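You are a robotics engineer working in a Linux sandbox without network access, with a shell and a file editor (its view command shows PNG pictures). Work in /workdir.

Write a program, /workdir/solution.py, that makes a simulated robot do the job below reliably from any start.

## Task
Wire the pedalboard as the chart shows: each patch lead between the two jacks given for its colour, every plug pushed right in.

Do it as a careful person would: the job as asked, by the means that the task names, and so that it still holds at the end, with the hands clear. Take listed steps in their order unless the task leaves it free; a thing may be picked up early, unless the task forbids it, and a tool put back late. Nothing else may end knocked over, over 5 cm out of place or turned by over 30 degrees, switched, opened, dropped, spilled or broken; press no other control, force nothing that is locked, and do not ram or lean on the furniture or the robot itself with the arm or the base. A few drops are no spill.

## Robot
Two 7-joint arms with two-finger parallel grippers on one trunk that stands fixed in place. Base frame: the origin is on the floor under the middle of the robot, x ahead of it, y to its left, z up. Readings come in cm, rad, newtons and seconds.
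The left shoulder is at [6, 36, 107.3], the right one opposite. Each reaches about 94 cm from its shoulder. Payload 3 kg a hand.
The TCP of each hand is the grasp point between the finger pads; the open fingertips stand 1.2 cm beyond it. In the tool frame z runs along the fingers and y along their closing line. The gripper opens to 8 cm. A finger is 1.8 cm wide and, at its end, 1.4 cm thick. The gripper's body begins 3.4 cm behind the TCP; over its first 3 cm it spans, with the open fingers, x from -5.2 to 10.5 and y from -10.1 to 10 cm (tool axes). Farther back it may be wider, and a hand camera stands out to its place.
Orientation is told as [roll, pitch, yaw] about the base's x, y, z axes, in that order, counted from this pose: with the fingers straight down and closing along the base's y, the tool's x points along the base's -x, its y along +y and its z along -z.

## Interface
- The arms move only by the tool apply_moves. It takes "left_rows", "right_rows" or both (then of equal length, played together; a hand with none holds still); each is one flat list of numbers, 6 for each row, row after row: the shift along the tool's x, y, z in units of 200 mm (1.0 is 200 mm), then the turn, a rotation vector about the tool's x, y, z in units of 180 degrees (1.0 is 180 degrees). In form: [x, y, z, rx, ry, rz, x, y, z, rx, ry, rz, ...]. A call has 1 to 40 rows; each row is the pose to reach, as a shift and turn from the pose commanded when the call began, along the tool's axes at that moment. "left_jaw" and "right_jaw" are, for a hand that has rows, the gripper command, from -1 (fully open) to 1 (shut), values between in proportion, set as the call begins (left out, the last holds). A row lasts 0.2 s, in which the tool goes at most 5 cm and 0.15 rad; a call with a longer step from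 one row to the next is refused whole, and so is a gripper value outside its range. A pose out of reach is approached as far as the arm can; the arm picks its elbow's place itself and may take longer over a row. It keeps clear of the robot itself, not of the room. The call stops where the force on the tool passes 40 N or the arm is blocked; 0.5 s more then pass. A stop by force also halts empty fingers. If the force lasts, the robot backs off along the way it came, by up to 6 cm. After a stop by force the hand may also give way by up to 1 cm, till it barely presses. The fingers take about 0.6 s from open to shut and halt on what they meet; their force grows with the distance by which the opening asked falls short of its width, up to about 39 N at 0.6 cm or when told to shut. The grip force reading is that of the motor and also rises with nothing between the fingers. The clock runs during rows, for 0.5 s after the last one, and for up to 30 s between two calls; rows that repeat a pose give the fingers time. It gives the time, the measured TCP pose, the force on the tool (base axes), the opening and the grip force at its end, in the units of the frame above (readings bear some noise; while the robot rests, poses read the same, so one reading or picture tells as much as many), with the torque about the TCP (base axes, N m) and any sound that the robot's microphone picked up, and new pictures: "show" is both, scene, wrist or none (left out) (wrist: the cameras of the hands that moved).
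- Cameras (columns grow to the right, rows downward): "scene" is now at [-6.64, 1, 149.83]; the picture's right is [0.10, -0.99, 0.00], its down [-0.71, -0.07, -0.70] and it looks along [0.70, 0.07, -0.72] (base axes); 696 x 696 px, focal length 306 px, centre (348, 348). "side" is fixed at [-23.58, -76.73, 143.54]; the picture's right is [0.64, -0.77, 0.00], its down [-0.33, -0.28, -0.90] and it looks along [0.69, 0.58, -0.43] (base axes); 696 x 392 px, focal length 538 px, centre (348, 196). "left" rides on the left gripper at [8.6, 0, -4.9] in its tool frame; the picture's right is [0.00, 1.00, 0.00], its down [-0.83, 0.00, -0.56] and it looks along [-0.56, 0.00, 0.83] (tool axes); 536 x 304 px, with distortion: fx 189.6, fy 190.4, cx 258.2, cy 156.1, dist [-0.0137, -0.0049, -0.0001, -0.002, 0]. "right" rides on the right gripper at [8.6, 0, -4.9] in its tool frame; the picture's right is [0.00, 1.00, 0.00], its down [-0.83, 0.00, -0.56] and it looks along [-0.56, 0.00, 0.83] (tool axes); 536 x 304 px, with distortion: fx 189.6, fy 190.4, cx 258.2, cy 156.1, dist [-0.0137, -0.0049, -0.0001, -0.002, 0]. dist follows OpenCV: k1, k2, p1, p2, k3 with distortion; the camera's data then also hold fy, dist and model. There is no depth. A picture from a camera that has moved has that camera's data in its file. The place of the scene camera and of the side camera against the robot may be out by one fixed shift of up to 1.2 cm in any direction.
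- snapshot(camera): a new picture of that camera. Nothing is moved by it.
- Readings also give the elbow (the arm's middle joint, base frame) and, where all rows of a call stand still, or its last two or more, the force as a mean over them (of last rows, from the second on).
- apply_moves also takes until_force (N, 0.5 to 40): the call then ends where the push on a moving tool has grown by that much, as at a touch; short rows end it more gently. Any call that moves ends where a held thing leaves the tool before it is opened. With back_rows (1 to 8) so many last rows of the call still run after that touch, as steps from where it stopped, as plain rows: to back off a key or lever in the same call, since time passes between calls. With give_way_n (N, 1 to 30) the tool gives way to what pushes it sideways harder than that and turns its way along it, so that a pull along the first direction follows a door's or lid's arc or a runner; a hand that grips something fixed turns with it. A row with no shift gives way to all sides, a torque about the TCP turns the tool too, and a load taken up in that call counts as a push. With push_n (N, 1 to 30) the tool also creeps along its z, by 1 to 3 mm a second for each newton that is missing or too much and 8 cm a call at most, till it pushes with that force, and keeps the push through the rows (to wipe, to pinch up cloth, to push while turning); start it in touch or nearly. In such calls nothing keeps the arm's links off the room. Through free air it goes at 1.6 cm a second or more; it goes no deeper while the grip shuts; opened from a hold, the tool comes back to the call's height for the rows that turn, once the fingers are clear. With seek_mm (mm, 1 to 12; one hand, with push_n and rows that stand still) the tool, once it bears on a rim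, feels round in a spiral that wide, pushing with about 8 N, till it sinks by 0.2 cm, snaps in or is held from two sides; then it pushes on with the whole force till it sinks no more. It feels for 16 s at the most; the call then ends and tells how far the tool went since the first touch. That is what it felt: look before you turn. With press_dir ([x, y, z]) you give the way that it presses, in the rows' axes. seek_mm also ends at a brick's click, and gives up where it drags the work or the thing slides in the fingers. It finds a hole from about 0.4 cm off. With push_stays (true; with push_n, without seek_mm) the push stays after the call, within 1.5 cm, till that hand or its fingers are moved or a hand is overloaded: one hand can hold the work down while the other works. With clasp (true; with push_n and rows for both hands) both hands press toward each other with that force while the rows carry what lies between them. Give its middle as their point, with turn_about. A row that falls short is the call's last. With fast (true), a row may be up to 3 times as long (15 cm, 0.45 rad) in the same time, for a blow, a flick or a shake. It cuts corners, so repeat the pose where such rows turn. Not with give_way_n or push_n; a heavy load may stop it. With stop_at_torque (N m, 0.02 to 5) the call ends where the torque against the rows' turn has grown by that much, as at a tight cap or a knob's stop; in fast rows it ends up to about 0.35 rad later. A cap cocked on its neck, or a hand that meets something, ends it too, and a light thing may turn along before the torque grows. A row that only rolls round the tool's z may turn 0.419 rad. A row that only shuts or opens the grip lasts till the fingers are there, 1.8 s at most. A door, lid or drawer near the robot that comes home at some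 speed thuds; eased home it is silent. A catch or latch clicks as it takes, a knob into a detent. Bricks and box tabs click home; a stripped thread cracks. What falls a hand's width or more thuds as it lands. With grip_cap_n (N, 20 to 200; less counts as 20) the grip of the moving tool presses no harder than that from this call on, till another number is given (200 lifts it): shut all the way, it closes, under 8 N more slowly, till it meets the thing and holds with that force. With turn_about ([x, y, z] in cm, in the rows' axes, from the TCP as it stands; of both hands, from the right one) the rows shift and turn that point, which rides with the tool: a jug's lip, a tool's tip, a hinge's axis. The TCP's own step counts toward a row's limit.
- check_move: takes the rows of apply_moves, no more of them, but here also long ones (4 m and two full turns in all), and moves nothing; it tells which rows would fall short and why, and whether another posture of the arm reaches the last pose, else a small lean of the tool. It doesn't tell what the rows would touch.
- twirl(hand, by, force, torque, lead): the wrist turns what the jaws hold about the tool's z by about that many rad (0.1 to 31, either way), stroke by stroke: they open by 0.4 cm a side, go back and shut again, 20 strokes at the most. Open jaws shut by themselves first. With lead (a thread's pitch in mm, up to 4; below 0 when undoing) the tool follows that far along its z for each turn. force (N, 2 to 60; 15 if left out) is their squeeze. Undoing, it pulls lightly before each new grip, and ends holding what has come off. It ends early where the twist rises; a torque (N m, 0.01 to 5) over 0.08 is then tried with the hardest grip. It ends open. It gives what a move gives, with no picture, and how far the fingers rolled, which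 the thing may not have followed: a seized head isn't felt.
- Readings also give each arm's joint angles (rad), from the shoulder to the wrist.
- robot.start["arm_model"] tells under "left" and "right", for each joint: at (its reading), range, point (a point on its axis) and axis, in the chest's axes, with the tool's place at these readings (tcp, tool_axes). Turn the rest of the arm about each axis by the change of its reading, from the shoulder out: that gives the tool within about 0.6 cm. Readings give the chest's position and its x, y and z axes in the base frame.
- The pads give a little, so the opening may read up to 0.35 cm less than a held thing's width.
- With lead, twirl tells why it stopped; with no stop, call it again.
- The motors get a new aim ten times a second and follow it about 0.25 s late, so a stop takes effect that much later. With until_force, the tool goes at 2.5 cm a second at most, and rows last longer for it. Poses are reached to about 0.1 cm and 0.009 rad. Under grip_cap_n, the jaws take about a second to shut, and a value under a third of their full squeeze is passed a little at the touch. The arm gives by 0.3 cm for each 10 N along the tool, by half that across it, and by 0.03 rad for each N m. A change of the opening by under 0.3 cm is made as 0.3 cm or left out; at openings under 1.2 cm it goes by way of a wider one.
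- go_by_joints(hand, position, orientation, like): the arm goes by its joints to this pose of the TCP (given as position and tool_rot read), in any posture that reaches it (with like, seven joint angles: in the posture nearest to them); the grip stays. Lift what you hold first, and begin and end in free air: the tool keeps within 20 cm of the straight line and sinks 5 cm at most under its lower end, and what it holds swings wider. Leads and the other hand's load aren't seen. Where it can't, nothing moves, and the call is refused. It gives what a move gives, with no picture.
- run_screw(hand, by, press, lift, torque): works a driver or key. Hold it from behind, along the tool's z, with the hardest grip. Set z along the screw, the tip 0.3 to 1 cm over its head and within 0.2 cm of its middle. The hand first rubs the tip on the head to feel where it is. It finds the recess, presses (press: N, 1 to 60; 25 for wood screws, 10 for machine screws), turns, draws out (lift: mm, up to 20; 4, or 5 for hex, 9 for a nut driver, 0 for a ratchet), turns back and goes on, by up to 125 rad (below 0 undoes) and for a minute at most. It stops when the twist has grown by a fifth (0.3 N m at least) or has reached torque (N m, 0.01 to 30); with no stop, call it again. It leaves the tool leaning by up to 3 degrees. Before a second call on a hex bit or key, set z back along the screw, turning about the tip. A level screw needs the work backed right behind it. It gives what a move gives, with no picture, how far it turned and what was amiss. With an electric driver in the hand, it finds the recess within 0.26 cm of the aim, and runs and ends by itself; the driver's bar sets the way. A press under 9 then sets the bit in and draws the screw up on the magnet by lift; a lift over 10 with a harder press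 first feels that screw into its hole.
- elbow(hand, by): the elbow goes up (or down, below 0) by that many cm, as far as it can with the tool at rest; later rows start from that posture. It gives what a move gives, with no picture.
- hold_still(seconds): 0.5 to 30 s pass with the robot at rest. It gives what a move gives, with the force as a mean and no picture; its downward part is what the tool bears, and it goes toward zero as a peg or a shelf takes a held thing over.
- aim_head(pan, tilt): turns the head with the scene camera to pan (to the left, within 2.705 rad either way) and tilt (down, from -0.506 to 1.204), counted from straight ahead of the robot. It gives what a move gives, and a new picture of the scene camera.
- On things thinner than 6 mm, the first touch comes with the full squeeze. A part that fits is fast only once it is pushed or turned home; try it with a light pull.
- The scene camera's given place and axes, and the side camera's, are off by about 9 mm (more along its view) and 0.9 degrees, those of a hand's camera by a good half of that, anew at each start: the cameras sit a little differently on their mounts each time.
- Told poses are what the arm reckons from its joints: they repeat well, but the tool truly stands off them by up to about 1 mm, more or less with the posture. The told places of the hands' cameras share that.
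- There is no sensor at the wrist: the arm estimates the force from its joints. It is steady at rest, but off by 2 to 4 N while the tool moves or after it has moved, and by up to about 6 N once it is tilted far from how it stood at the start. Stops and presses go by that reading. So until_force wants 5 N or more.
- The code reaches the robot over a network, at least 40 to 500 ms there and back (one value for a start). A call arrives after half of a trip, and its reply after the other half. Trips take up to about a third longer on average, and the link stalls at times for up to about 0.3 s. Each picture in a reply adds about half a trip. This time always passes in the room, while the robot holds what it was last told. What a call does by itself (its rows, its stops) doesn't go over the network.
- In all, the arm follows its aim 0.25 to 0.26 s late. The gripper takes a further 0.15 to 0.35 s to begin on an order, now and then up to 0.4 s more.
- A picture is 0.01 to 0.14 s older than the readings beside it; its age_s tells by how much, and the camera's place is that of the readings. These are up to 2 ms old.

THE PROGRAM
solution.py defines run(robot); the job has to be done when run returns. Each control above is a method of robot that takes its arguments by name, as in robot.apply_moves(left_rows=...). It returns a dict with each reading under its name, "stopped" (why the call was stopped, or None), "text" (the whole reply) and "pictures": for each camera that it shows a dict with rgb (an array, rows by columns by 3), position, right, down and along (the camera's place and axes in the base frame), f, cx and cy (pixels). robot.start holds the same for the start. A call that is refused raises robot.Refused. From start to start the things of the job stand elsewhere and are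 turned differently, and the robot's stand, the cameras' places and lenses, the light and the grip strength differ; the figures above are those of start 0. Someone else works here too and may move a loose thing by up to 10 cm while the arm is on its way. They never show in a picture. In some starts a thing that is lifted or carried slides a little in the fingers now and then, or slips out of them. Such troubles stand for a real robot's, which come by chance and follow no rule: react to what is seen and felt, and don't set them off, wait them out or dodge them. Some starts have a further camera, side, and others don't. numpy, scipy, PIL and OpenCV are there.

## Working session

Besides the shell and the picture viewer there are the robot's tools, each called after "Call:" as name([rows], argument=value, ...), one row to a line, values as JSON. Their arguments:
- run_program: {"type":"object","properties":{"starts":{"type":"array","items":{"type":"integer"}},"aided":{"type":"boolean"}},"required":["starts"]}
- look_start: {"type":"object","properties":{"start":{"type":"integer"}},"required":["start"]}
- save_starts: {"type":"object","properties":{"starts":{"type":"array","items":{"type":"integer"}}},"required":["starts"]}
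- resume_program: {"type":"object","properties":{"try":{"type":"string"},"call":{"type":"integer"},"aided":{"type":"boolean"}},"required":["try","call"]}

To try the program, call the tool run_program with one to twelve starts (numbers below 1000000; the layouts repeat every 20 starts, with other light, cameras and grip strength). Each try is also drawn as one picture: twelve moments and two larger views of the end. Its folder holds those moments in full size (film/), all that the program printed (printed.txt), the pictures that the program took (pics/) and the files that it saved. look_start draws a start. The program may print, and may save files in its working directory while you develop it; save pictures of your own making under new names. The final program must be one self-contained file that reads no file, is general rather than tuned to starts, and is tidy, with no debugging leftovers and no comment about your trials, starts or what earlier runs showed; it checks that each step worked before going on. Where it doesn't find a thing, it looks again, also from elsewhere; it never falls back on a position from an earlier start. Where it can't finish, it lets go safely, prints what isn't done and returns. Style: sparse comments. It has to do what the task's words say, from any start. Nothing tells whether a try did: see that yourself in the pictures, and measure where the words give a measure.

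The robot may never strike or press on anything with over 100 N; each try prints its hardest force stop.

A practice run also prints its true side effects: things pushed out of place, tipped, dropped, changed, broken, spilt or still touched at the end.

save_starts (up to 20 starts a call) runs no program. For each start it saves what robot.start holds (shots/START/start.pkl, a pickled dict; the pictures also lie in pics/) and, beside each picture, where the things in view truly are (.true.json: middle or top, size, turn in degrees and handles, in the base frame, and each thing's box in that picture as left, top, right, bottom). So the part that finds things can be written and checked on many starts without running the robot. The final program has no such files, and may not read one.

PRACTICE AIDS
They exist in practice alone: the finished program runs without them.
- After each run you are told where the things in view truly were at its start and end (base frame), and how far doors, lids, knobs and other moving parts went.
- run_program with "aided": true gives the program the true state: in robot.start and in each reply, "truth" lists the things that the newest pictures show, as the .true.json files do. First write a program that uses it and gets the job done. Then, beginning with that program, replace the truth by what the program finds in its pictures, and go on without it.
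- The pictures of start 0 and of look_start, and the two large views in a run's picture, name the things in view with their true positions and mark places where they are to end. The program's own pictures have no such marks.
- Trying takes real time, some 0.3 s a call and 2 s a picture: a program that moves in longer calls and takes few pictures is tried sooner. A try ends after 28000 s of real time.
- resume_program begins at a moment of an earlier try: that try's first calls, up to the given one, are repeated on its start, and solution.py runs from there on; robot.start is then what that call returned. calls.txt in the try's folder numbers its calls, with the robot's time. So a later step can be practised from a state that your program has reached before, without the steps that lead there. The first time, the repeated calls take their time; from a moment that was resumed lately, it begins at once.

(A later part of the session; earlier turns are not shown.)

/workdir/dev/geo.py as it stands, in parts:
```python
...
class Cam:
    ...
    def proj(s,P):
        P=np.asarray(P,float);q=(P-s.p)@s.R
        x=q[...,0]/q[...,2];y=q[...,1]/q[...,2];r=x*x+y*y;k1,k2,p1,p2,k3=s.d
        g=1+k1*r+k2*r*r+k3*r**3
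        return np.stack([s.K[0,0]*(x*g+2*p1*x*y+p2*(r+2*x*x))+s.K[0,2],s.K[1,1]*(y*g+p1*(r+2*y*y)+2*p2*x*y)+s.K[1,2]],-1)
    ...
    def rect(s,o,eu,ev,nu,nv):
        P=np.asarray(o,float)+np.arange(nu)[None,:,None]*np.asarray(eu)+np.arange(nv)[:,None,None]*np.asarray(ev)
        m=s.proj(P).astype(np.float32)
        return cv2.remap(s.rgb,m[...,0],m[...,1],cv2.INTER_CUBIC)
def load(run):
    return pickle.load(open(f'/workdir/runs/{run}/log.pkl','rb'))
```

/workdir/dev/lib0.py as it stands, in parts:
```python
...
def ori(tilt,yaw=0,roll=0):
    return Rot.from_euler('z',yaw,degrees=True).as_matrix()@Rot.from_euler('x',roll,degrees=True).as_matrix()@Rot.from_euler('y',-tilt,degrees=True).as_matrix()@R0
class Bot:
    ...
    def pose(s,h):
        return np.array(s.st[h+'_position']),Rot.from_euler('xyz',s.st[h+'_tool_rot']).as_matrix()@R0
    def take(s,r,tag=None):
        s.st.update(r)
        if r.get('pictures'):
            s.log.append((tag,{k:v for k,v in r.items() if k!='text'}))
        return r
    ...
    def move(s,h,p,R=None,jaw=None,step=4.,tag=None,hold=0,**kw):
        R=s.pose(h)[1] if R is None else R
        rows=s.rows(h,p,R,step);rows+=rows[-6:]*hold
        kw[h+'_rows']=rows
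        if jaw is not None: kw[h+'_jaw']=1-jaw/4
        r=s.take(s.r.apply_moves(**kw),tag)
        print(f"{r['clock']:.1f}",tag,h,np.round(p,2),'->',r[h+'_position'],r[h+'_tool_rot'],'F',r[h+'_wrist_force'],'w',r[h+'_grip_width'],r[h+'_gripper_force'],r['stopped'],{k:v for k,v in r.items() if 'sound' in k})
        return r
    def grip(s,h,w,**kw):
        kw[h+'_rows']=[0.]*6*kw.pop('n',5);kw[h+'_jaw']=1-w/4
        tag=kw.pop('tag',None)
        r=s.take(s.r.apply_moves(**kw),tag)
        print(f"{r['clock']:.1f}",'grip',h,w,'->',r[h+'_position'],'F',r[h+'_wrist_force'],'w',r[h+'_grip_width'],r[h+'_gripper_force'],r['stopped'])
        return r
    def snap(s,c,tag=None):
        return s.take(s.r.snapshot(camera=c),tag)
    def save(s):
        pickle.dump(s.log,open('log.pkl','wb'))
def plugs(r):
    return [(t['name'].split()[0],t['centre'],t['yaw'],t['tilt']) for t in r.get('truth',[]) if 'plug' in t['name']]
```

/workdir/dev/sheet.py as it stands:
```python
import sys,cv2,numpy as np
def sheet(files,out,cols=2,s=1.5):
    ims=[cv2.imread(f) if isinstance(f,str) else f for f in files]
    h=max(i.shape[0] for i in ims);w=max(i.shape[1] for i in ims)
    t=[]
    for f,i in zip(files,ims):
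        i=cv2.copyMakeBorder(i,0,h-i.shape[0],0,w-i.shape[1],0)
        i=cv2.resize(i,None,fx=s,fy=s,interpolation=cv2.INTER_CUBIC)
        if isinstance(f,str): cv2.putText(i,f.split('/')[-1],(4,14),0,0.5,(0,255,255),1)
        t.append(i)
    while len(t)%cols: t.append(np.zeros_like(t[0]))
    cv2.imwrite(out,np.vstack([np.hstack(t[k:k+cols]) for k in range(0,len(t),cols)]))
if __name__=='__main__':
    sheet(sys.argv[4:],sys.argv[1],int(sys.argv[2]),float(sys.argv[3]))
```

View /workdir/v/a.png

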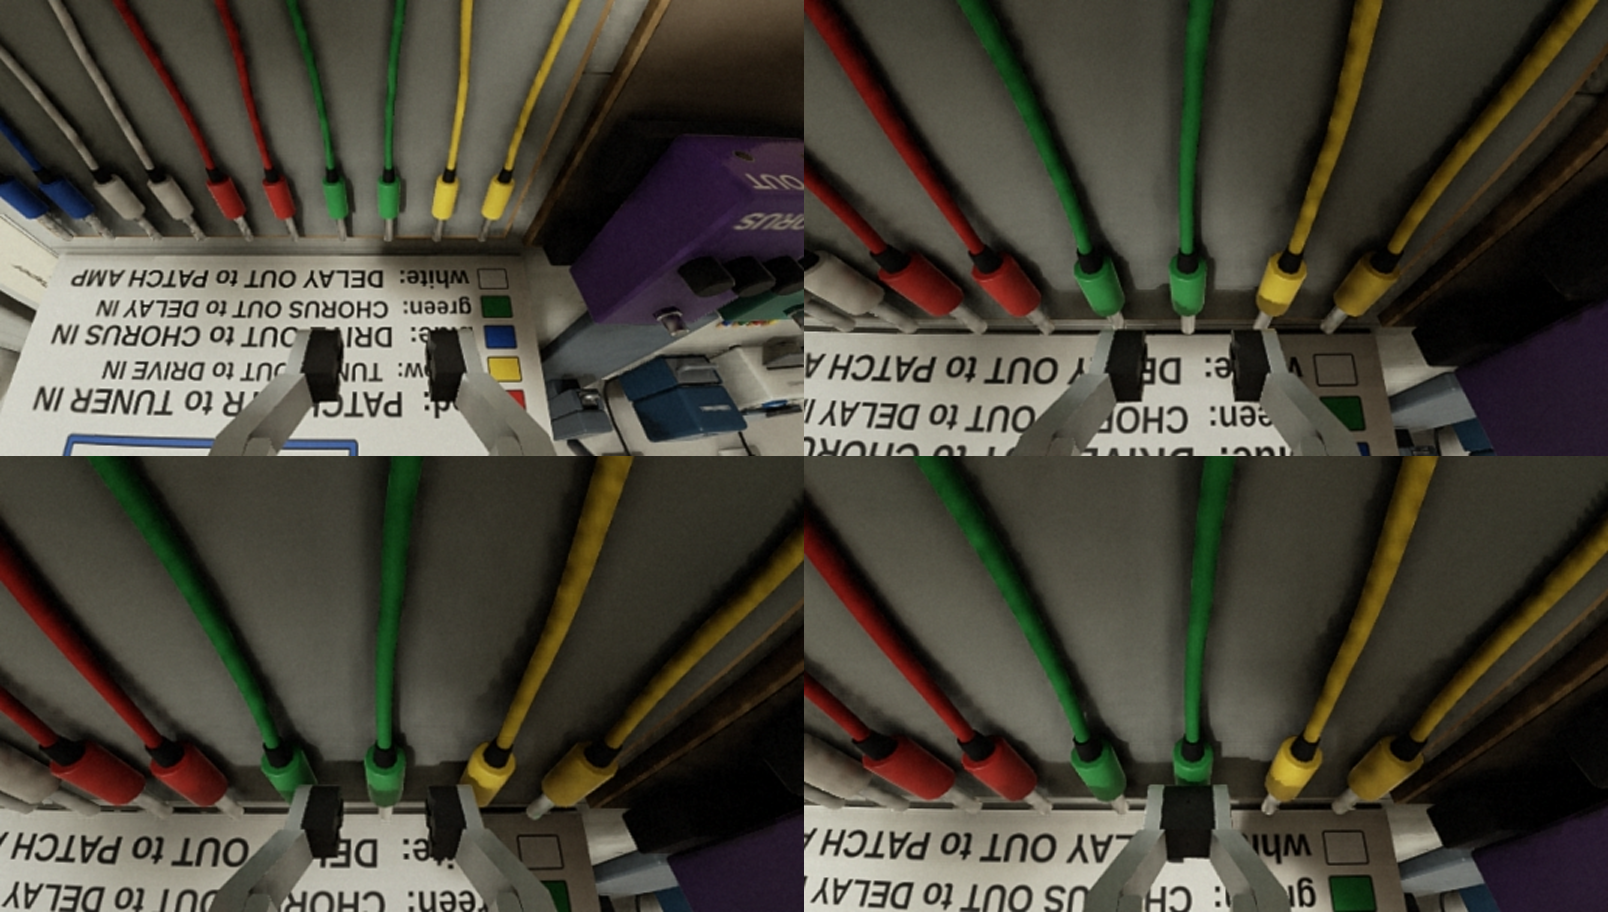

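View /workdir/v/b.png

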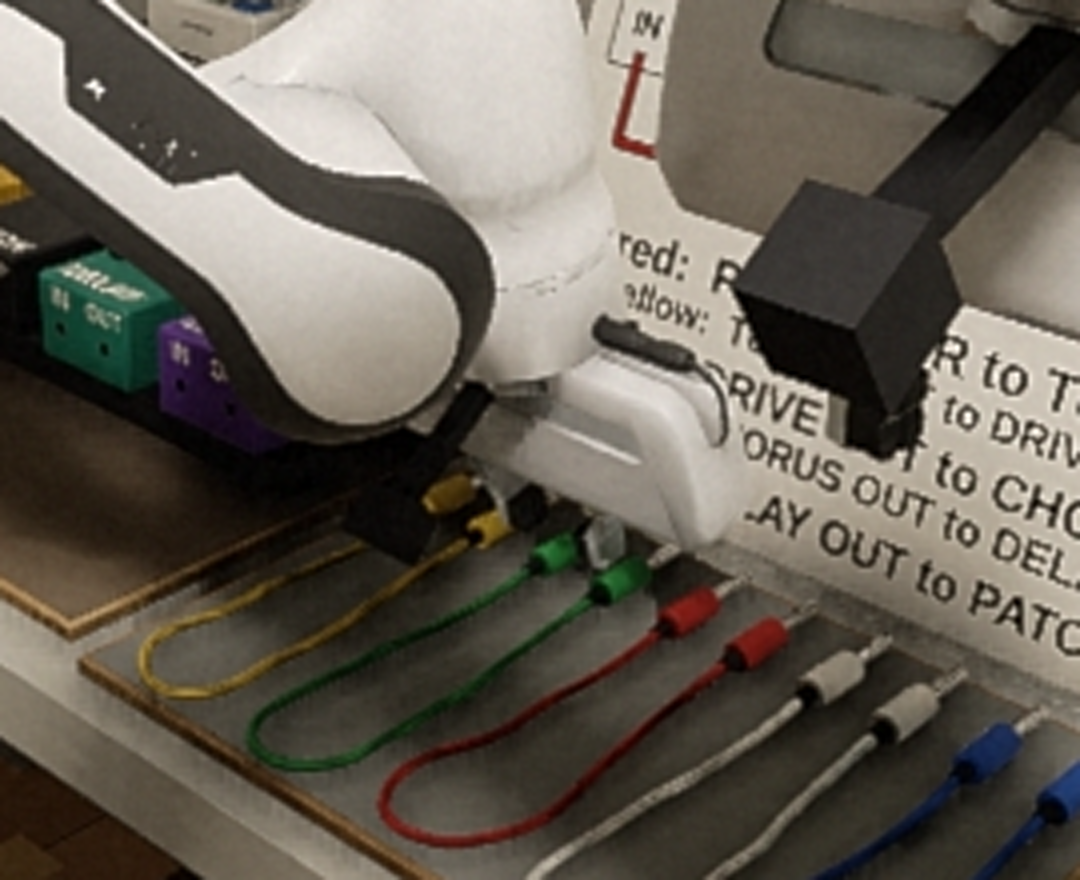

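```bash
cd /workdir; cat > dev/e3.py <<'EOF'
def run(robot):
    b=Bot(robot)
    try:
        b.move('left',[72.5,-3.58,80],ori(15),jaw=2.1,hold=3)
        b.move('left',[72.5,-3.58,77.4],ori(15),show='wrist',tag='plug',step=1,until_force=8)
        b.grip('left',0,show='wrist')
        r=b.move('left',[70,-3.6,85],ori(15),show='both',tag='lift',step=2);print(plugs(r)[6:8])
        r=b.move('left',[60,-3.6,85],ori(15),step=2)
        b.snap('side')
        r=b.move('left',[60,12,83],ori(15),show='both',tag='carry',step=2);print(plugs(r))
        b.snap('side')
        r=b.move('left',[60,25.3,82],ori(15),show='both',tag='carry',step=2);print(plugs(r))
        b.snap('side')
        r=b.move('left',[61.5,25.3,80.8],ori(15),show='wrist',tag='pre',step=2)
    finally:
        b.save()
EOF
cat dev/lib0.py dev/e3.py > solution.py
cat > dev/t2.py <<'EOF'
import sys;sys.path.insert(0,'dev')
from geo import *
L=load('004_start3')[:7]+load('003_start3')[:6]
ys=np.array([33+9.55*(2-k//2)+(1.8 if k%2==0 else -1.8) for k in range(10)])
def find(c,P):
    n=61;s=0.03
    im=c.rect(P+[0,30*s,30*s],[0,-s,0],[0,0,-s],n,n).astype(np.float32).sum(2)
    yy,xx=np.mgrid[-17:18,-17:18]*s;r=np.hypot(xx,yy)
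    t=np.clip((r-0.30)/0.08,0,1).astype(np.float32)
    m=cv2.matchTemplate(im,t,cv2.TM_CCOEFF_NORMED,mask=(r<0.48).astype(np.float32))
    m[~np.isfinite(m)]=0
    j,i=np.unravel_index(m.argmax(),m.shape)
    return P+[0,(13-i)*s,(13-j)*s],m.max()
obs=[]
for v,(t,r) in enumerate(L):
    c=Cam(r['pictures']['left'])
    for k in range(10):
        P=np.array([67.4,ys[k],80.15]);u=c.proj(P)
        if not(5<u[0]<530 and 5<u[1]<298):continue
        Q,sc=find(c,P)
        if sc>0.8: obs.append((v,k,c.proj(Q)))
print(len(obs),np.bincount([o[0] for o in obs]))
def res(x):
    cs=[Cam(r['pictures']['left'],x[:6]) for t,r in L]
    return np.concatenate([cs[v].proj([x[6],x[8+k],x[7]])-u for v,k,u in obs])
r=least_squares(res,np.r_[np.zeros(6),67.4,80.15,ys],loss='soft_l1',f_scale=0.5)
np.set_printoptions(precision=3,suppress=True,linewidth=200)
print(r.x[:3],np.degrees(r.x[3:6]),r.x[6:]);e=r.fun.reshape(-1,2)
for v in range(len(L)):
    m=np.array([o[0]==v for o in obs]);print(v,e[m].mean(0),e[m].std(0))
EOF
python3 dev/t2.py
```

```text
100 [10  8  9  6  4  8 10  8  6  8 10  8  5]
[ 0.125 -0.044 -0.339] [0.041 0.23  0.013] [66.935 80.349 53.895 50.301 44.391 40.8   34.91  31.319 25.434 21.854 15.972 12.371]
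0 [0.248 0.215] [0.174 0.1  ]
1 [ 0.016 -0.14 ] [0.106 0.106]
2 [ 0.048 -0.047] [0.125 0.133]
3 [-0.157 -0.013] [0.112 0.117]
4 [-0.32  -0.972] [0.188 0.229]
5 [-0.103  0.193] [0.364 0.081]
6 [-0.005  0.016] [0.259 0.183]
7 [ 0.051 -0.505] [0.295 0.072]
8 [ 0.377 -1.199] [0.089 0.243]
9 [0.18  0.767] [0.305 0.161]
10 [-0.78   0.276] [0.3   0.145]
11 [ 0.054 -0.131] [0.178 0.117]
12 [0.178 0.061] [0.071 0.439]
```

Call:
resume_program(try="004_start3", call=9, aided=true)

```text
start 3: the program ran to its end; ended at 36 s after 11 calls; force stops 0; side effects: rig green lead a is still touched; picture: runs/005_start3/film.png
truly, at the start (base frame, cm): red patch lead middle [61.7, -12.5, 76.2]; red jack plug middle [73.7, -10.8, 76.6], turned -90.0 degrees; red jack plug middle [73.7, -14.2, 76.6], turned -90.0 degrees; yellow patch lead middle [61.7, 1.9, 76.2]; yellow jack plug middle [73.7, 3.6, 76.6], turned -90.0 degrees; yellow jack plug middle [73.7, 0.2, 76.6], turned -90.0 degrees; blue patch lead middle [61.7, -26.9, 76.2]; blue jack plug middle [73.7, -25.2, 76.6], turned -90.0 degrees; blue jack plug middle [73.7, -28.6, 76.6], turned -90.0 degrees; green patch lead middle [61.7, -5.3, 76.2]; green jack plug middle [73.7, -3.6, 76.6], turned -90.0 degrees; green jack plug middle [73.7, -7.0, 76.6], turned -90.0 degrees; white patch lead middle [61.7, -19.7, 76.2]; white jack plug middle [73.7, -18.0, 76.6], turned -90.0 degrees; white jack plug middle [73.7, -21.4, 76.6], turned -90.0 degrees; pedalboard middle [72.8, 33.0, 80.1], turned -90.0 degrees
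truly, at the end (base frame, cm): red patch lead middle [61.7, -12.5, 76.2]; red jack plug middle [73.7, -10.8, 76.6], turned -90.0 degrees; red jack plug middle [73.7, -14.2, 76.6], turned -90.0 degrees; yellow patch lead middle [61.9, 4.0, 76.2]; yellow jack plug middle [73.9, 3.5, 76.6], turned -95.0 degrees; yellow jack plug middle [73.6, 0.0, 76.6], turned -99.0 degrees; blue patch lead middle [61.7, -26.9, 76.2]; blue jack plug middle [73.7, -25.2, 76.6], turned -90.0 degrees; blue jack plug middle [73.7, -28.6, 76.6], turned -90.0 degrees; green patch lead middle [54.5, 13.3, 77.0]; green jack plug middle [62.7, 25.2, 79.9], turned -90.0 degrees; green jack plug middle [64.3, -2.2, 76.6], turned -141.0 degrees; white patch lead middle [61.7, -19.7, 76.2]; white jack plug middle [73.7, -18.0, 76.6], turned -90.0 degrees; white jack plug middle [73.7, -21.4, 76.6], turned -90.0 degrees; wiring board middle [66.5, 33.0, 75.4], turned -90.0 degrees
21.6 None left [72.5  -3.58 80.  ] -> [72.46, -3.54, 79.97] [0.0, -0.262, 0.0] F [1.1, 0.6, 0.7] w 2.13 0.1 None {}
23.3 plug left [72.5  -3.58 77.4 ] -> [72.53, -3.58, 77.41] [0.0, -0.262, 0.0] F [1.1, -0.1, 1.4] w 2.13 0.0 None {}
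25.5 grip left 0 -> [72.53, -3.57, 77.42] F [1.2, -0.2, 1.4] w 1.27 42.2 None
27.0 lift left [70.  -3.6 85. ] -> [69.95, -3.65, 85.02] [0.002, -0.262, 0.0] F [1.1, -0.6, -1.1] w 1.27 41.8 None {}
[('green', [71.2, -3.7, 84.2], -90.0, 90), ('green', [73.7, -7.2, 76.6], -90.0, 90)]
28.9 None left [60.  -3.6 85. ] -> [59.98, -3.55, 84.98] [0.002, -0.262, 0.0] F [2.4, 0.3, 0.1] w 1.27 42.1 None {}
31.4 carry left [60 12 83] -> [59.99, 11.97, 82.95] [0.0, -0.262, 0.0] F [1.0, -1.2, 0.1] w 1.27 42.0 None {}
[('red', [73.7, -10.8, 76.6], -90.0, 90), ('red', [73.7, -14.2, 76.6], -90.0, 90), ('yellow', [73.7, 3.6, 76.6], -90.0, 90), ('yellow', [73.7, 0.2, 76.6], -90.0, 90), ('blue', [73.7, -25.2, 76.6], -90.0, 90), ('blue', [73.7, -28.6, 76.6], -90.0, 90), ('green', [61.2, 11.9, 82.1], -90.0, 90), ('green', [68.7, -5.8, 76.6], -110.0, 90), ('white', [73.7, -18.0, 76.6], -90.0, 90), ('white', [73.7, -21.4, 76.6], -90.0, 90)]
34.1 carry left [60.  25.3 82. ] -> [59.98, 25.31, 81.95] [-0.007, -0.261, 0.003] F [1.4, -1.3, 0.2] w 1.27 42.1 None {}
[('red', [73.7, -10.8, 76.6], -90.0, 90), ('red', [73.7, -14.2, 76.6], -90.0, 90), ('yellow', [73.9, 3.5, 76.6], -95.0, 90), ('yellow', [73.6, 0.0, 76.6], -99.0, 90), ('blue', [73.7, -25.2, 76.6], -90.0, 90), ('blue', [73.7, -28.6, 76.6], -90.0, 90), ('green', [61.2, 25.2, 81.1], -90.0, 90), ('green', [64.2, -2.2, 76.6], -141.0, 89), ('white', [73.7, -18.0, 76.6], -90.0, 90), ('white', [73.7, -21.4, 76.6], -90.0, 90)]
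35.4 pre left [61.5 25.3 80.8] -> [61.53, 25.3, 80.81] [0.002, -0.264, 0.0] F [0.7, -0.2, -0.6] w 1.27 41.9 None {}
```

```bash
cd /workdir; python3 - <<'EOF'
import sys;sys.path.insert(0,'dev')
from geo import *
from sheet import sheet
L=load('005_start3')
ims=[r['pictures']['left']['rgb'][:,:,::-1] for t,r in L if 'left' in r['pictures']]
sheet([ims[i] for i in (0,1,4,5)],'v/a.png',2,1.5)
s=[r['pictures']['side']['rgb'][120:340,130:520,::-1] for t,r in L if 'side' in r['pictures']]
s+=[r['pictures']['scene']['rgb'][220:440,130:520,::-1] for t,r in L if 'scene' in r['pictures']][-1:]
sheet(s,'v/b.png',2,2)
EOF
```

```text
(no output)
```

View /workdir/v/a.png

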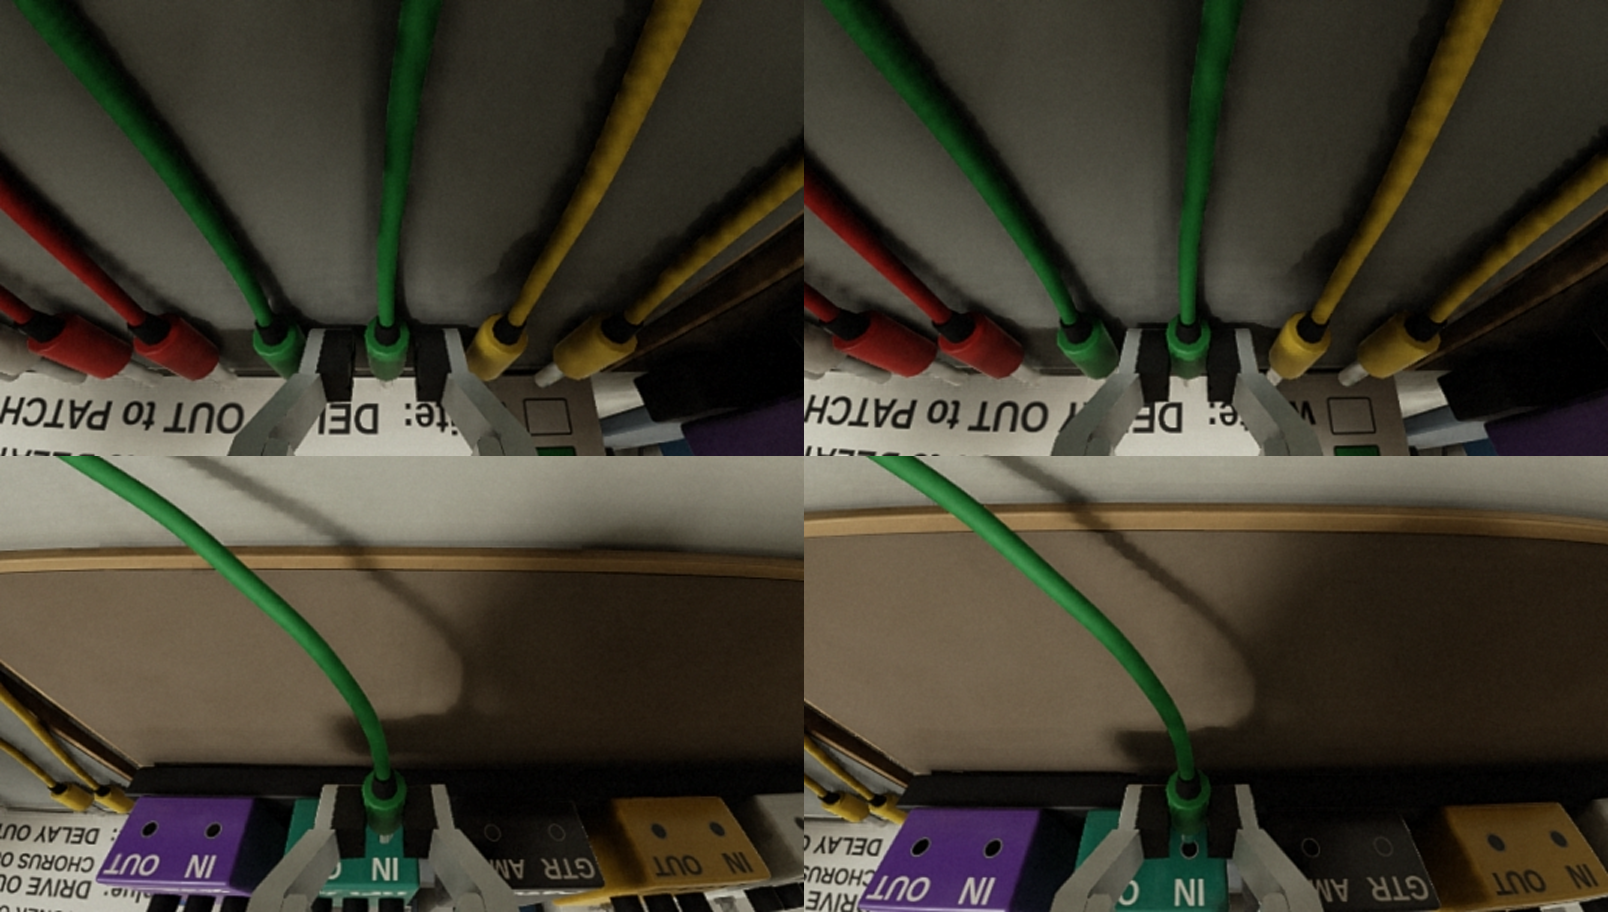

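View /workdir/v/b.png

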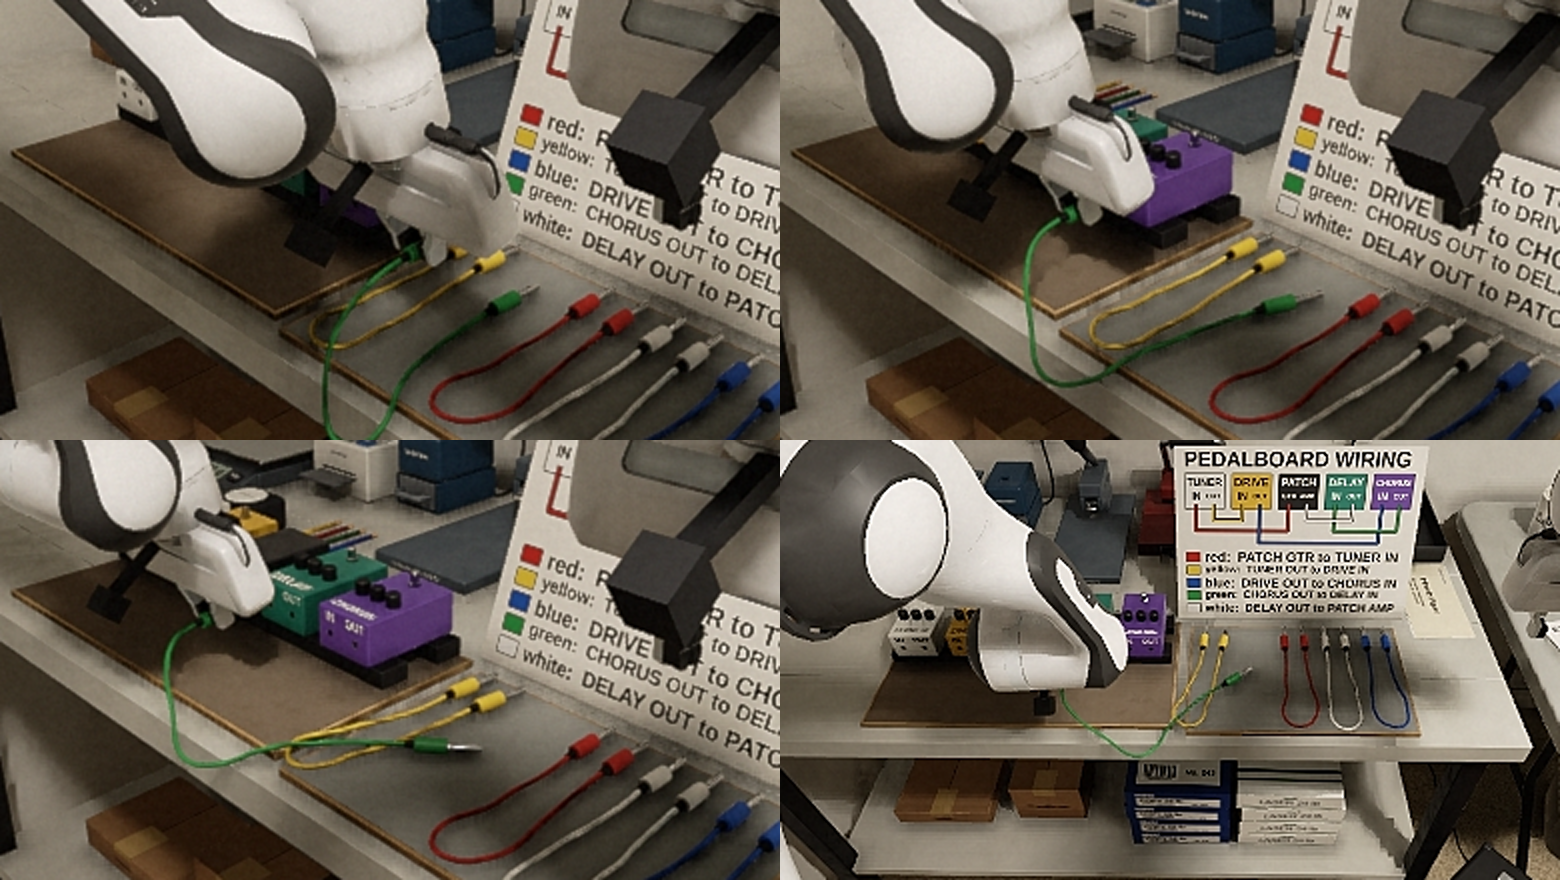

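```bash
cd /workdir; cat runs/005_start3/calls.txt | tail -3; cat > dev/e4.py <<'EOF'
def run(robot):
    b=Bot(robot)
    try:
        b.move('left',[61.9,25.36,81.15],ori(15),hold=2,show='wrist')
        p,R=b.pose('left')
        for k in range(14):
            rows=[float(v) for v in np.r_[R.T@[0.3,0,0]/20,0,0,0]]
            r=b.take(robot.apply_moves(left_rows=rows*2,show='wrist' if k%4==3 else 'none'))
            print(k,r['left_position'],r['left_tool_rot'],r['left_wrist_force'],r['left_moment'],r['left_grip_width'],r['stopped'],[k for k in r if 'sound' in k or 'hear' in k],[l for l in r['text'].split('\n') if 'click' in l or 'sound' in l],plugs(r)[6:7])
            if r['stopped'] or r['left_wrist_force'][0]<-30: break
        r=b.snap('left');print(plugs(r))
        b.grip('left',2.1,show='wrist')
        p,R=b.pose('left')
        r=b.move('left',p+[-1,0,5],show='both');print(plugs(r))
        b.move('left',p+[-6,0,12],show='wrist')
        b.snap('side')
    finally:
        b.save()
EOF
cat dev/lib0.py dev/e4.py > solution.py
```

```text
18 34.1 s apply_moves
19 34.4 s snapshot
20 35.4 s apply_moves
```

Call:
resume_program(try="005_start3", call=20, aided=true)

```text
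start 3: the program ran to its end; ended at 58 s after 20 calls; force stops 0; side effects: none; picture: runs/006_start3/film.png
truly, at the start (base frame, cm): red patch lead middle [61.7, -12.5, 76.2]; red jack plug middle [73.7, -10.8, 76.6], turned -90.0 degrees; red jack plug middle [73.7, -14.2, 76.6], turned -90.0 degrees; yellow patch lead middle [61.7, 1.9, 76.2]; yellow jack plug middle [73.7, 3.6, 76.6], turned -90.0 degrees; yellow jack plug middle [73.7, 0.2, 76.6], turned -90.0 degrees; blue patch lead middle [61.7, -26.9, 76.2]; blue jack plug middle [73.7, -25.2, 76.6], turned -90.0 degrees; blue jack plug middle [73.7, -28.6, 76.6], turned -90.0 degrees; green patch lead middle [61.7, -5.3, 76.2]; green jack plug middle [73.7, -3.6, 76.6], turned -90.0 degrees; green jack plug middle [73.7, -7.0, 76.6], turned -90.0 degrees; white patch lead middle [61.7, -19.7, 76.2]; white jack plug middle [73.7, -18.0, 76.6], turned -90.0 degrees; white jack plug middle [73.7, -21.4, 76.6], turned -90.0 degrees; pedalboard middle [72.8, 33.0, 80.1], turned -90.0 degrees
truly, at the end (base frame, cm): red patch lead middle [61.7, -12.5, 76.2]; red jack plug middle [73.7, -10.8, 76.6], turned -90.0 degrees; red jack plug middle [73.7, -14.2, 76.6], turned -90.0 degrees; yellow patch lead middle [61.9, 4.0, 76.2]; yellow jack plug middle [73.9, 3.5, 76.6], turned -95.0 degrees; yellow jack plug middle [73.6, 0.0, 76.6], turned -99.0 degrees; blue patch lead middle [61.7, -26.9, 76.2]; blue jack plug middle [73.7, -25.2, 76.6], turned -90.0 degrees; blue jack plug middle [73.7, -28.6, 76.6], turned -90.0 degrees; green patch lead middle [56.4, 14.1, 77.1]; green jack plug middle [66.7, 25.3, 80.3], turned -90.0 degrees; green jack plug middle [64.2, -2.2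, 76.6], turned -143.0 degrees; white patch lead middle [61.7, -19.7, 76.2]; white jack plug middle [73.7, -18.0, 76.6], turned -90.0 degrees; white jack plug middle [73.7, -21.4, 76.6], turned -90.0 degrees; pedalboard middle [72.8, 33.0, 80.1], turned -90.0 degrees
25.3, 80.3], -90.0, 90)]
5 [63.55, 25.36, 81.12] [0.002, -0.262, 0.0] [-3.7, -1.3, -0.1] [-0.16, -0.16, 0.29] 1.27 None [] [] [('green', [64.8, 25.3, 80.3], -90.0, 90)]
6 [63.81, 25.36, 81.1] [0.002, -0.262, 0.0] [-4.0, -1.2, 0.8] [-0.16, -0.16, 0.26] 1.27 None [] [] [('green', [65.0, 25.3, 80.3], -90.0, 90)]
7 [64.13, 25.35, 81.1] [0.002, -0.262, 0.0] [-2.9, -1.0, 1.5] [-0.14, -0.07, 0.23] 1.27 None [] [] [('green', [65.4, 25.3, 80.3], -90.0, 90)]
8 [64.31, 25.34, 81.13] [0.002, -0.26, 0.0] [-8.1, -0.6, 2.1] [-0.13, -0.15, 0.27] 1.27 None [] [] [('green', [65.5, 25.3, 80.3], -90.0, 90)]
9 [64.49, 25.37, 81.14] [0.002, -0.258, 0.0] [-12.6, -0.5, 3.3] [-0.14, -0.23, 0.28] 1.27 None [] [] [('green', [65.7, 25.3, 80.3], -90.0, 90)]
10 [64.74, 25.36, 81.12] [0.002, -0.258, -0.002] [-12.6, -0.2, 3.1] [-0.19, -0.19, 0.21] 1.27 None [] [] [('green', [66.0, 25.3, 80.3], -90.0, 90)]
11 [65.08, 25.36, 81.12] [0.002, -0.258, -0.002] [-12.0, -0.5, 3.0] [-0.11, -0.13, 0.23] 1.27 None [] [] [('green', [66.3, 25.3, 80.3], -90.0, 90)]
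12 [65.33, 25.36, 81.12] [0.002, -0.257, -0.002] [-12.9, -0.6, 3.3] [-0.12, -0.2, 0.27] 1.27 None ['heard'] [] [('green', [66.6, 25.3, 80.3], -90.0, 90)]
13 [65.43, 25.35, 81.13] [0.002, -0.255, 0.0] [-19.9, -0.4, 4.8] [-0.15, -0.26, 0.29] 1.27 None [] [] [('green', [66.7, 25.3, 80.3], -90.0, 90)]
[('red', [73.7, -10.8, 76.6], -90.0, 90), ('red', [73.7, -14.2, 76.6], -90.0, 90), ('yellow', [73.9, 3.5, 76.6], -95.0, 90), ('yellow', [73.6, 0.0, 76.6], -99.0, 90), ('blue', [73.7, -25.2, 76.6], -90.0, 90), ('blue', [73.7, -28.6, 76.6], -90.0, 90), ('green', [66.7, 25.3, 80.3], -90.0, 90), ('green', [64.2, -2.2, 76.6], -143.0, 89), ('white', [73.7, -18.0, 76.6], -90.0, 90), ('white', [73.7, -21.4, 76.6], -90.0, 90)]
54.7 grip left 2.1 -> [65.43, 25.36, 81.13] F [-1.0, -0.2, -0.2] w 2.05 0.0 None
55.9 None left [64.43 25.36 86.13] -> [65.02, 25.35, 86.06] [0.003, -0.264, -0.002] F [1.1, -0.8, -1.0] w 2.05 0.0 None {}
[('red', [73.7, -10.8, 76.6], -90.0, 90), ('red', [73.7, -14.2, 76.6], -90.0, 90), ('yellow', [73.9, 3.5, 76.6], -95.0, 90), ('yellow', [73.6, 0.0, 76.6], -99.0, 90), ('blue', [73.7, -25.2, 76.6], -90.0, 90), ('blue', [73.7, -28.6, 76.6], -90.0, 90), ('green', [66.7, 25.3, 80.3], -90.0, 90), ('green', [64.2, -2.2, 76.6], -143.0, 89), ('white', [73.7, -18.0, 76.6], -90.0, 90), ('white', [73.7, -21.4, 76.6], -90.0, 90)]
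57.3 None left [59.43 25.36 93.13] -> [59.43, 25.34, 93.1] [0.003, -0.264, 0.0] F [2.2, 0.6, -1.4] w 2.05 0.0 None {}
```

```bash
cd /workdir; head -8 runs/006_start3/printed.txt | cut -c1-220; python3 - <<'EOF'
import sys;sys.path.insert(0,'dev')
from geo import *
from sheet import sheet
L=load('006_start3')
print([r.get('heard') for t,r in L])
ims=[r['pictures']['left']['rgb'][:,:,::-1] for t,r in L if 'left' in r['pictures']]
print(len(ims))
sheet([ims[i] for i in (0,2,4,5,6,7)],'v/a.png',2,1.5)
EOF
```

```text
36.7 None left [61.9  25.36 81.15] -> [61.85, 25.36, 81.09] [0.002, -0.264, 0.0] F [-0.1, -0.9, -1.5] w 1.27 42.2 None {}
0 [62.14, 25.39, 81.1] [0.002, -0.262, 0.0] [-0.4, -0.4, -0.4] [-0.12, -0.16, 0.16] 1.27 None [] [] [('green', [63.4, 25.3, 80.3], -90.0, 90)]
1 [62.46, 25.39, 81.09] [0.002, -0.262, 0.0] [-0.6, -0.3, 0.0] [-0.17, -0.16, 0.2] 1.27 None [] [] [('green', [63.7, 25.3, 80.3], -90.0, 90)]
2 [62.71, 25.38, 81.1] [0.002, -0.262, 0.0] [-0.6, -0.2, -0.5] [-0.23, -0.12, 0.16] 1.27 None [] [] [('green', [63.9, 25.3, 80.3], -90.0, 90)]
3 [63.06, 25.39, 81.09] [0.002, -0.264, 0.0] [-0.8, -0.6, -0.7] [-0.15, -0.15, 0.21] 1.27 None [] [] [('green', [64.3, 25.3, 80.3], -90.0, 90)]
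4 [63.34, 25.34, 81.11] [0.002, -0.264, 0.0] [-0.7, -1.3, -0.4] [-0.08, -0.17, 0.26] 1.27 None [] [] [('green', [64.6, 25.3, 80.3], -90.0, 90)]
5 [63.55, 25.36, 81.12] [0.002, -0.262, 0.0] [-3.7, -1.3, -0.1] [-0.16, -0.16, 0.29] 1.27 None [] [] [('green', [64.8, 25.3, 80.3], -90.0, 90)]
6 [63.81, 25.36, 81.1] [0.002, -0.262, 0.0] [-4.0, -1.2, 0.8] [-0.16, -0.16, 0.26] 1.27 None [] [] [('green', [65.0, 25.3, 80.3], -90.0, 90)]
[None, None, None, None, None, None, None, None, None]
8
```

View /workdir/v/a.png

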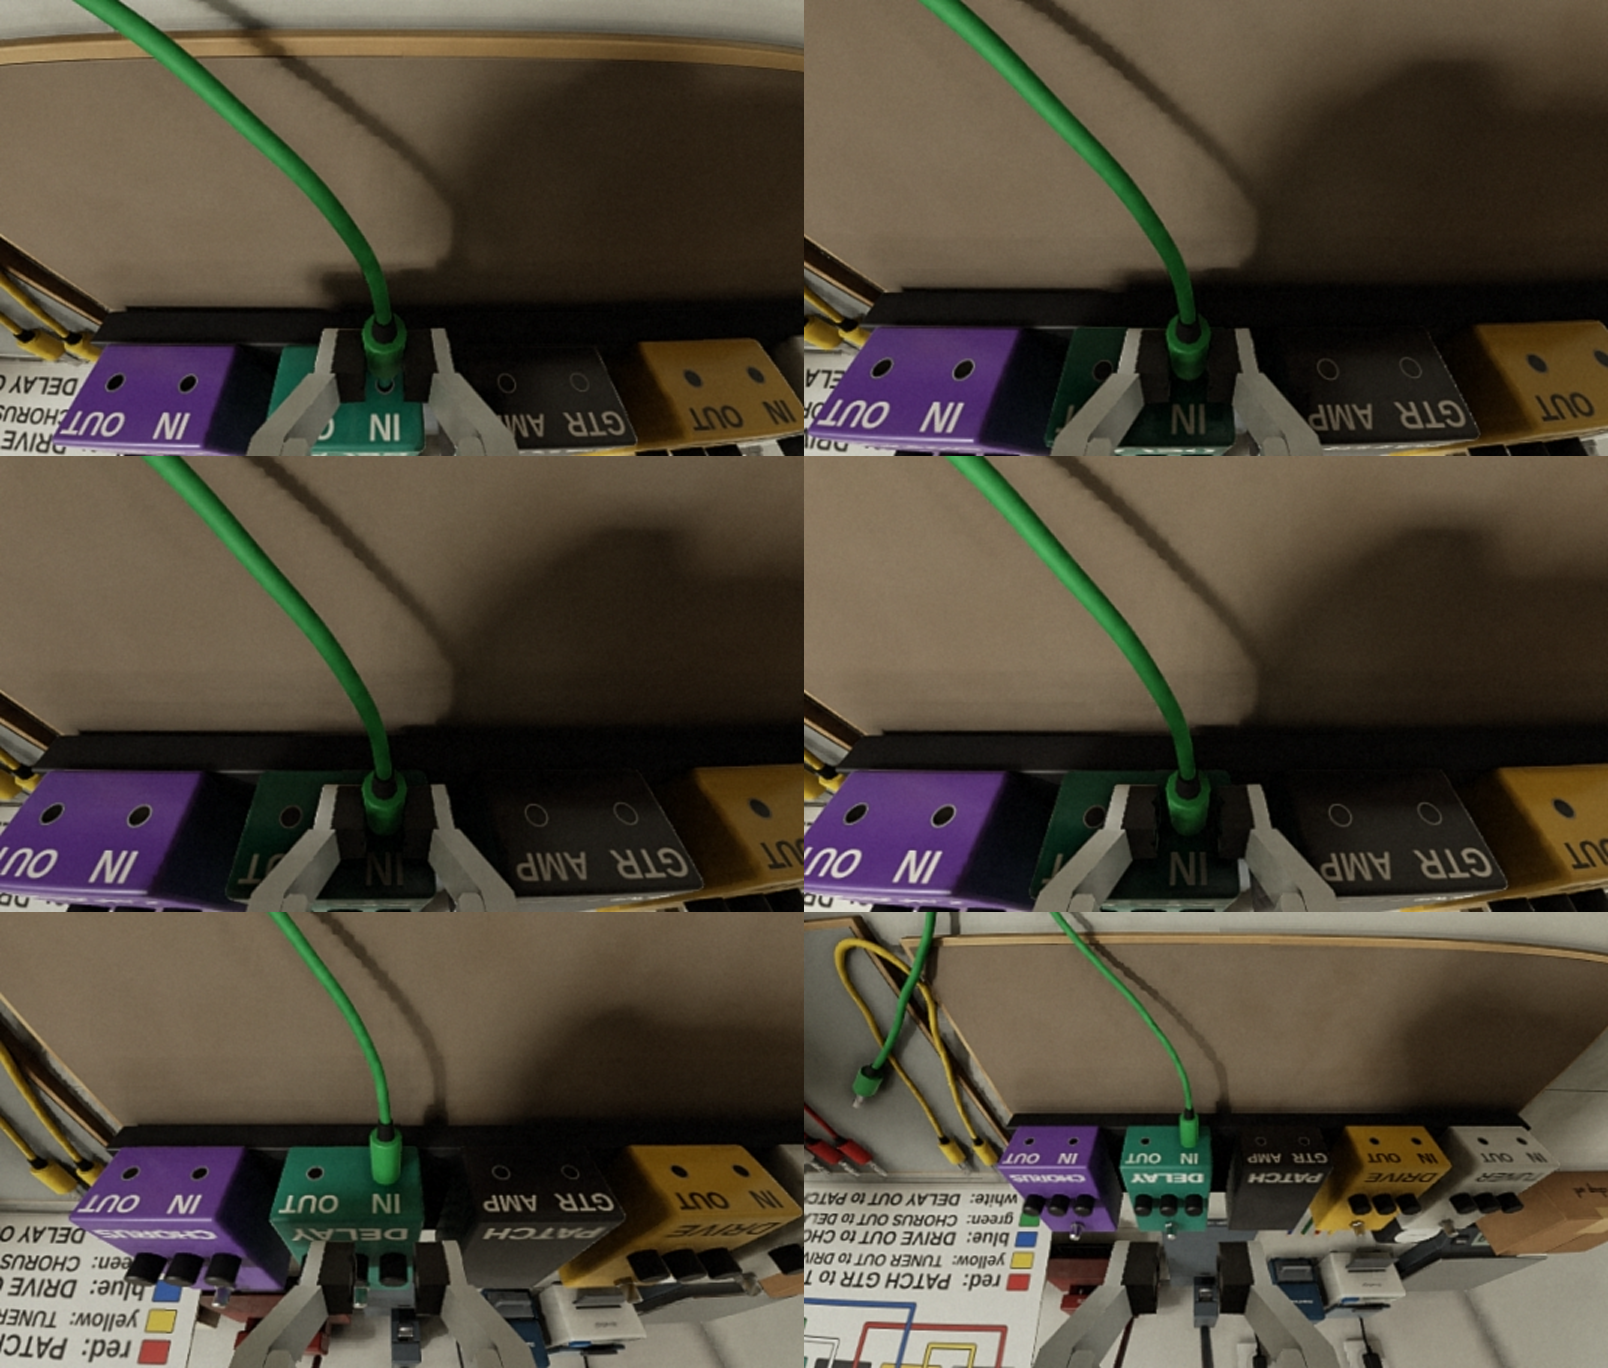

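```bash
cd /workdir; cat > dev/lib1.py <<'EOF'
class Aid(Bot):
    def __init__(s,robot):
        super().__init__(robot)
        t=[x for x in robot.start['truth'] if x['name']=='pedalboard'][0]
        s.off=np.array([t['centre'][0]-72.8,t['centre'][1]-33.0,0])
        s.seen={}
    def P(s,x,y,z): return np.array([x,y,z])+s.off
    def jack(s,k): return s.P(67,33+9.5*(2-k//2)+(1.8 if k%2==0 else -1.8),80.3)
    def find(s,col,h='left',cam='scene'):
        r=s.snap(cam)
        out=[]
        for c,p,yaw,tilt in plugs(r):
            if c==col: out.append((np.array(p),(yaw+90+180)%360-180,tilt))
        print('  FIND',col,[(list(np.round(p-s.off,1)),y,t) for p,y,t in out])
        return out
    def pick(s,h,pl,yaw=None,roll=0,w=2.1,back=1.25):
        p,ya,_=pl;d=np.array([np.cos(np.radians(ya)),np.sin(np.radians(ya)),0])
        yaw=ya if yaw is None else yaw
        g=p-back*d+[0,0,0.82]
        q,R=s.pose(h)
        if q[2]<86: s.move(h,[q[0],q[1],87],R)
        s.move(h,[g[0],g[1],87],ori(15,yaw,roll),jaw=w)
        s.move(h,g+[0,0,2.5],ori(15,yaw,roll),hold=1,show='wrist',tag='over')
        s.move(h,g,ori(15,yaw,roll),step=1,until_force=8)
        return s.grip(h,0)
    def put(s,h,p,yaw=0):
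        s.move(h,[p[0],p[1],80],ori(15,yaw),step=3)
        s.move(h,[p[0],p[1],77.5],ori(15,yaw),step=1,until_force=8)
        s.grip(h,2.6)
        s.move(h,[p[0],p[1],87],ori(15,yaw))
    def insert(s,k):
        j=s.jack(k)+[0,0,0.84];h='left'
        s.move(h,j+[-6,0,4],ori(15),step=3)
        s.move(h,j+[-5.4,0,0],ori(15),step=2,hold=1)
        s.move(h,j+[-5.2,0,0],ori(15),step=2,hold=1,show='wrist',tag='pre')
        r=s.move(h,j+[-0.7,0,0],ori(15),step=0.4,until_force=26);print(r.get('heard'))
        s.grip(h,2.1)
        q,R=s.pose(h)
        s.move(h,q+[-0.5,0,7],show='wrist',tag='post')
EOF
cat > dev/e5.py <<'EOF'
def run(robot):
    b=Aid(robot);P=b.P
    v={59.48:0,59.54:1,62.64:2}[robot.start['left_position'][0]]
    try:
        b.move('right',[45,-50,105],ori(0))
        b.move('left',P(55,33,100),ori(15))
        pl=sorted(b.find('yellow'),key=lambda p:p[0][1])
        b.pick('left',pl[0],roll=5)
        b.move('left',P(70,0,84),ori(15),step=2)
        if v==0:
            b.move('left',P(60,8,85),ori(15),step=3)
            for y in (20,30,40,50):
                b.move('left',P(60,y,85),ori(15),step=3);b.find('yellow',cam='side')
            b.insert(1)
            b.move('left',P(55,33,100),ori(15),show='wrist');b.find('yellow');b.snap('side')
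        if v==1:
            b.move('left',P(62,8,100),ori(15),step=3);b.find('yellow',cam='side')
            b.move('left',P(62,20,105),ori(15),step=3);b.find('yellow',cam='side')
            b.move('left',P(62,30,114),ori(15),step=3);b.find('yellow',cam='side')
            b.move('left',P(65,32,112),ori(15),step=2,hold=5);b.find('yellow',cam='side')
            b.move('left',P(63,32,106),ori(15),step=2);b.find('yellow',cam='side')
            b.move('left',P(57,33,96),ori(15),step=2);b.find('yellow',cam='side')
            b.move('left',P(58,42,88),ori(15),step=2);b.find('yellow',cam='side')
            b.insert(1)
            b.move('left',P(55,33,100),ori(15),show='wrist');b.find('yellow');b.snap('side')
        if v==2:
            b.move('left',P(61,8,86),ori(15),step=3)
            b.move('left',P(61,26,83),ori(15),step=3)
            b.put('left',P(61,26,0))
            b.move('left',P(55,33,100),ori(15),show='wrist')
            pl=sorted(b.find('yellow',cam='side'),key=lambda p:p[0][1])
            b.pick('left',pl[0],yaw=max(pl[0][1],-35),w=3.5)
            q,R=b.pose('left');b.move('left',q+[0,0,7])
            b.move('left',P(60,15,88),ori(15),step=3);b.find('yellow',cam='side')
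            b.move('left',P(60,30,88),ori(15),step=3);b.find('yellow',cam='side')
            b.insert(1)
            b.move('left',P(55,33,100),ori(15),show='wrist');b.find('yellow');b.snap('side')
    finally:
        b.save()
EOF
cat dev/lib0.py dev/lib1.py dev/e5.py > solution.py
```

```text
(no output)
```

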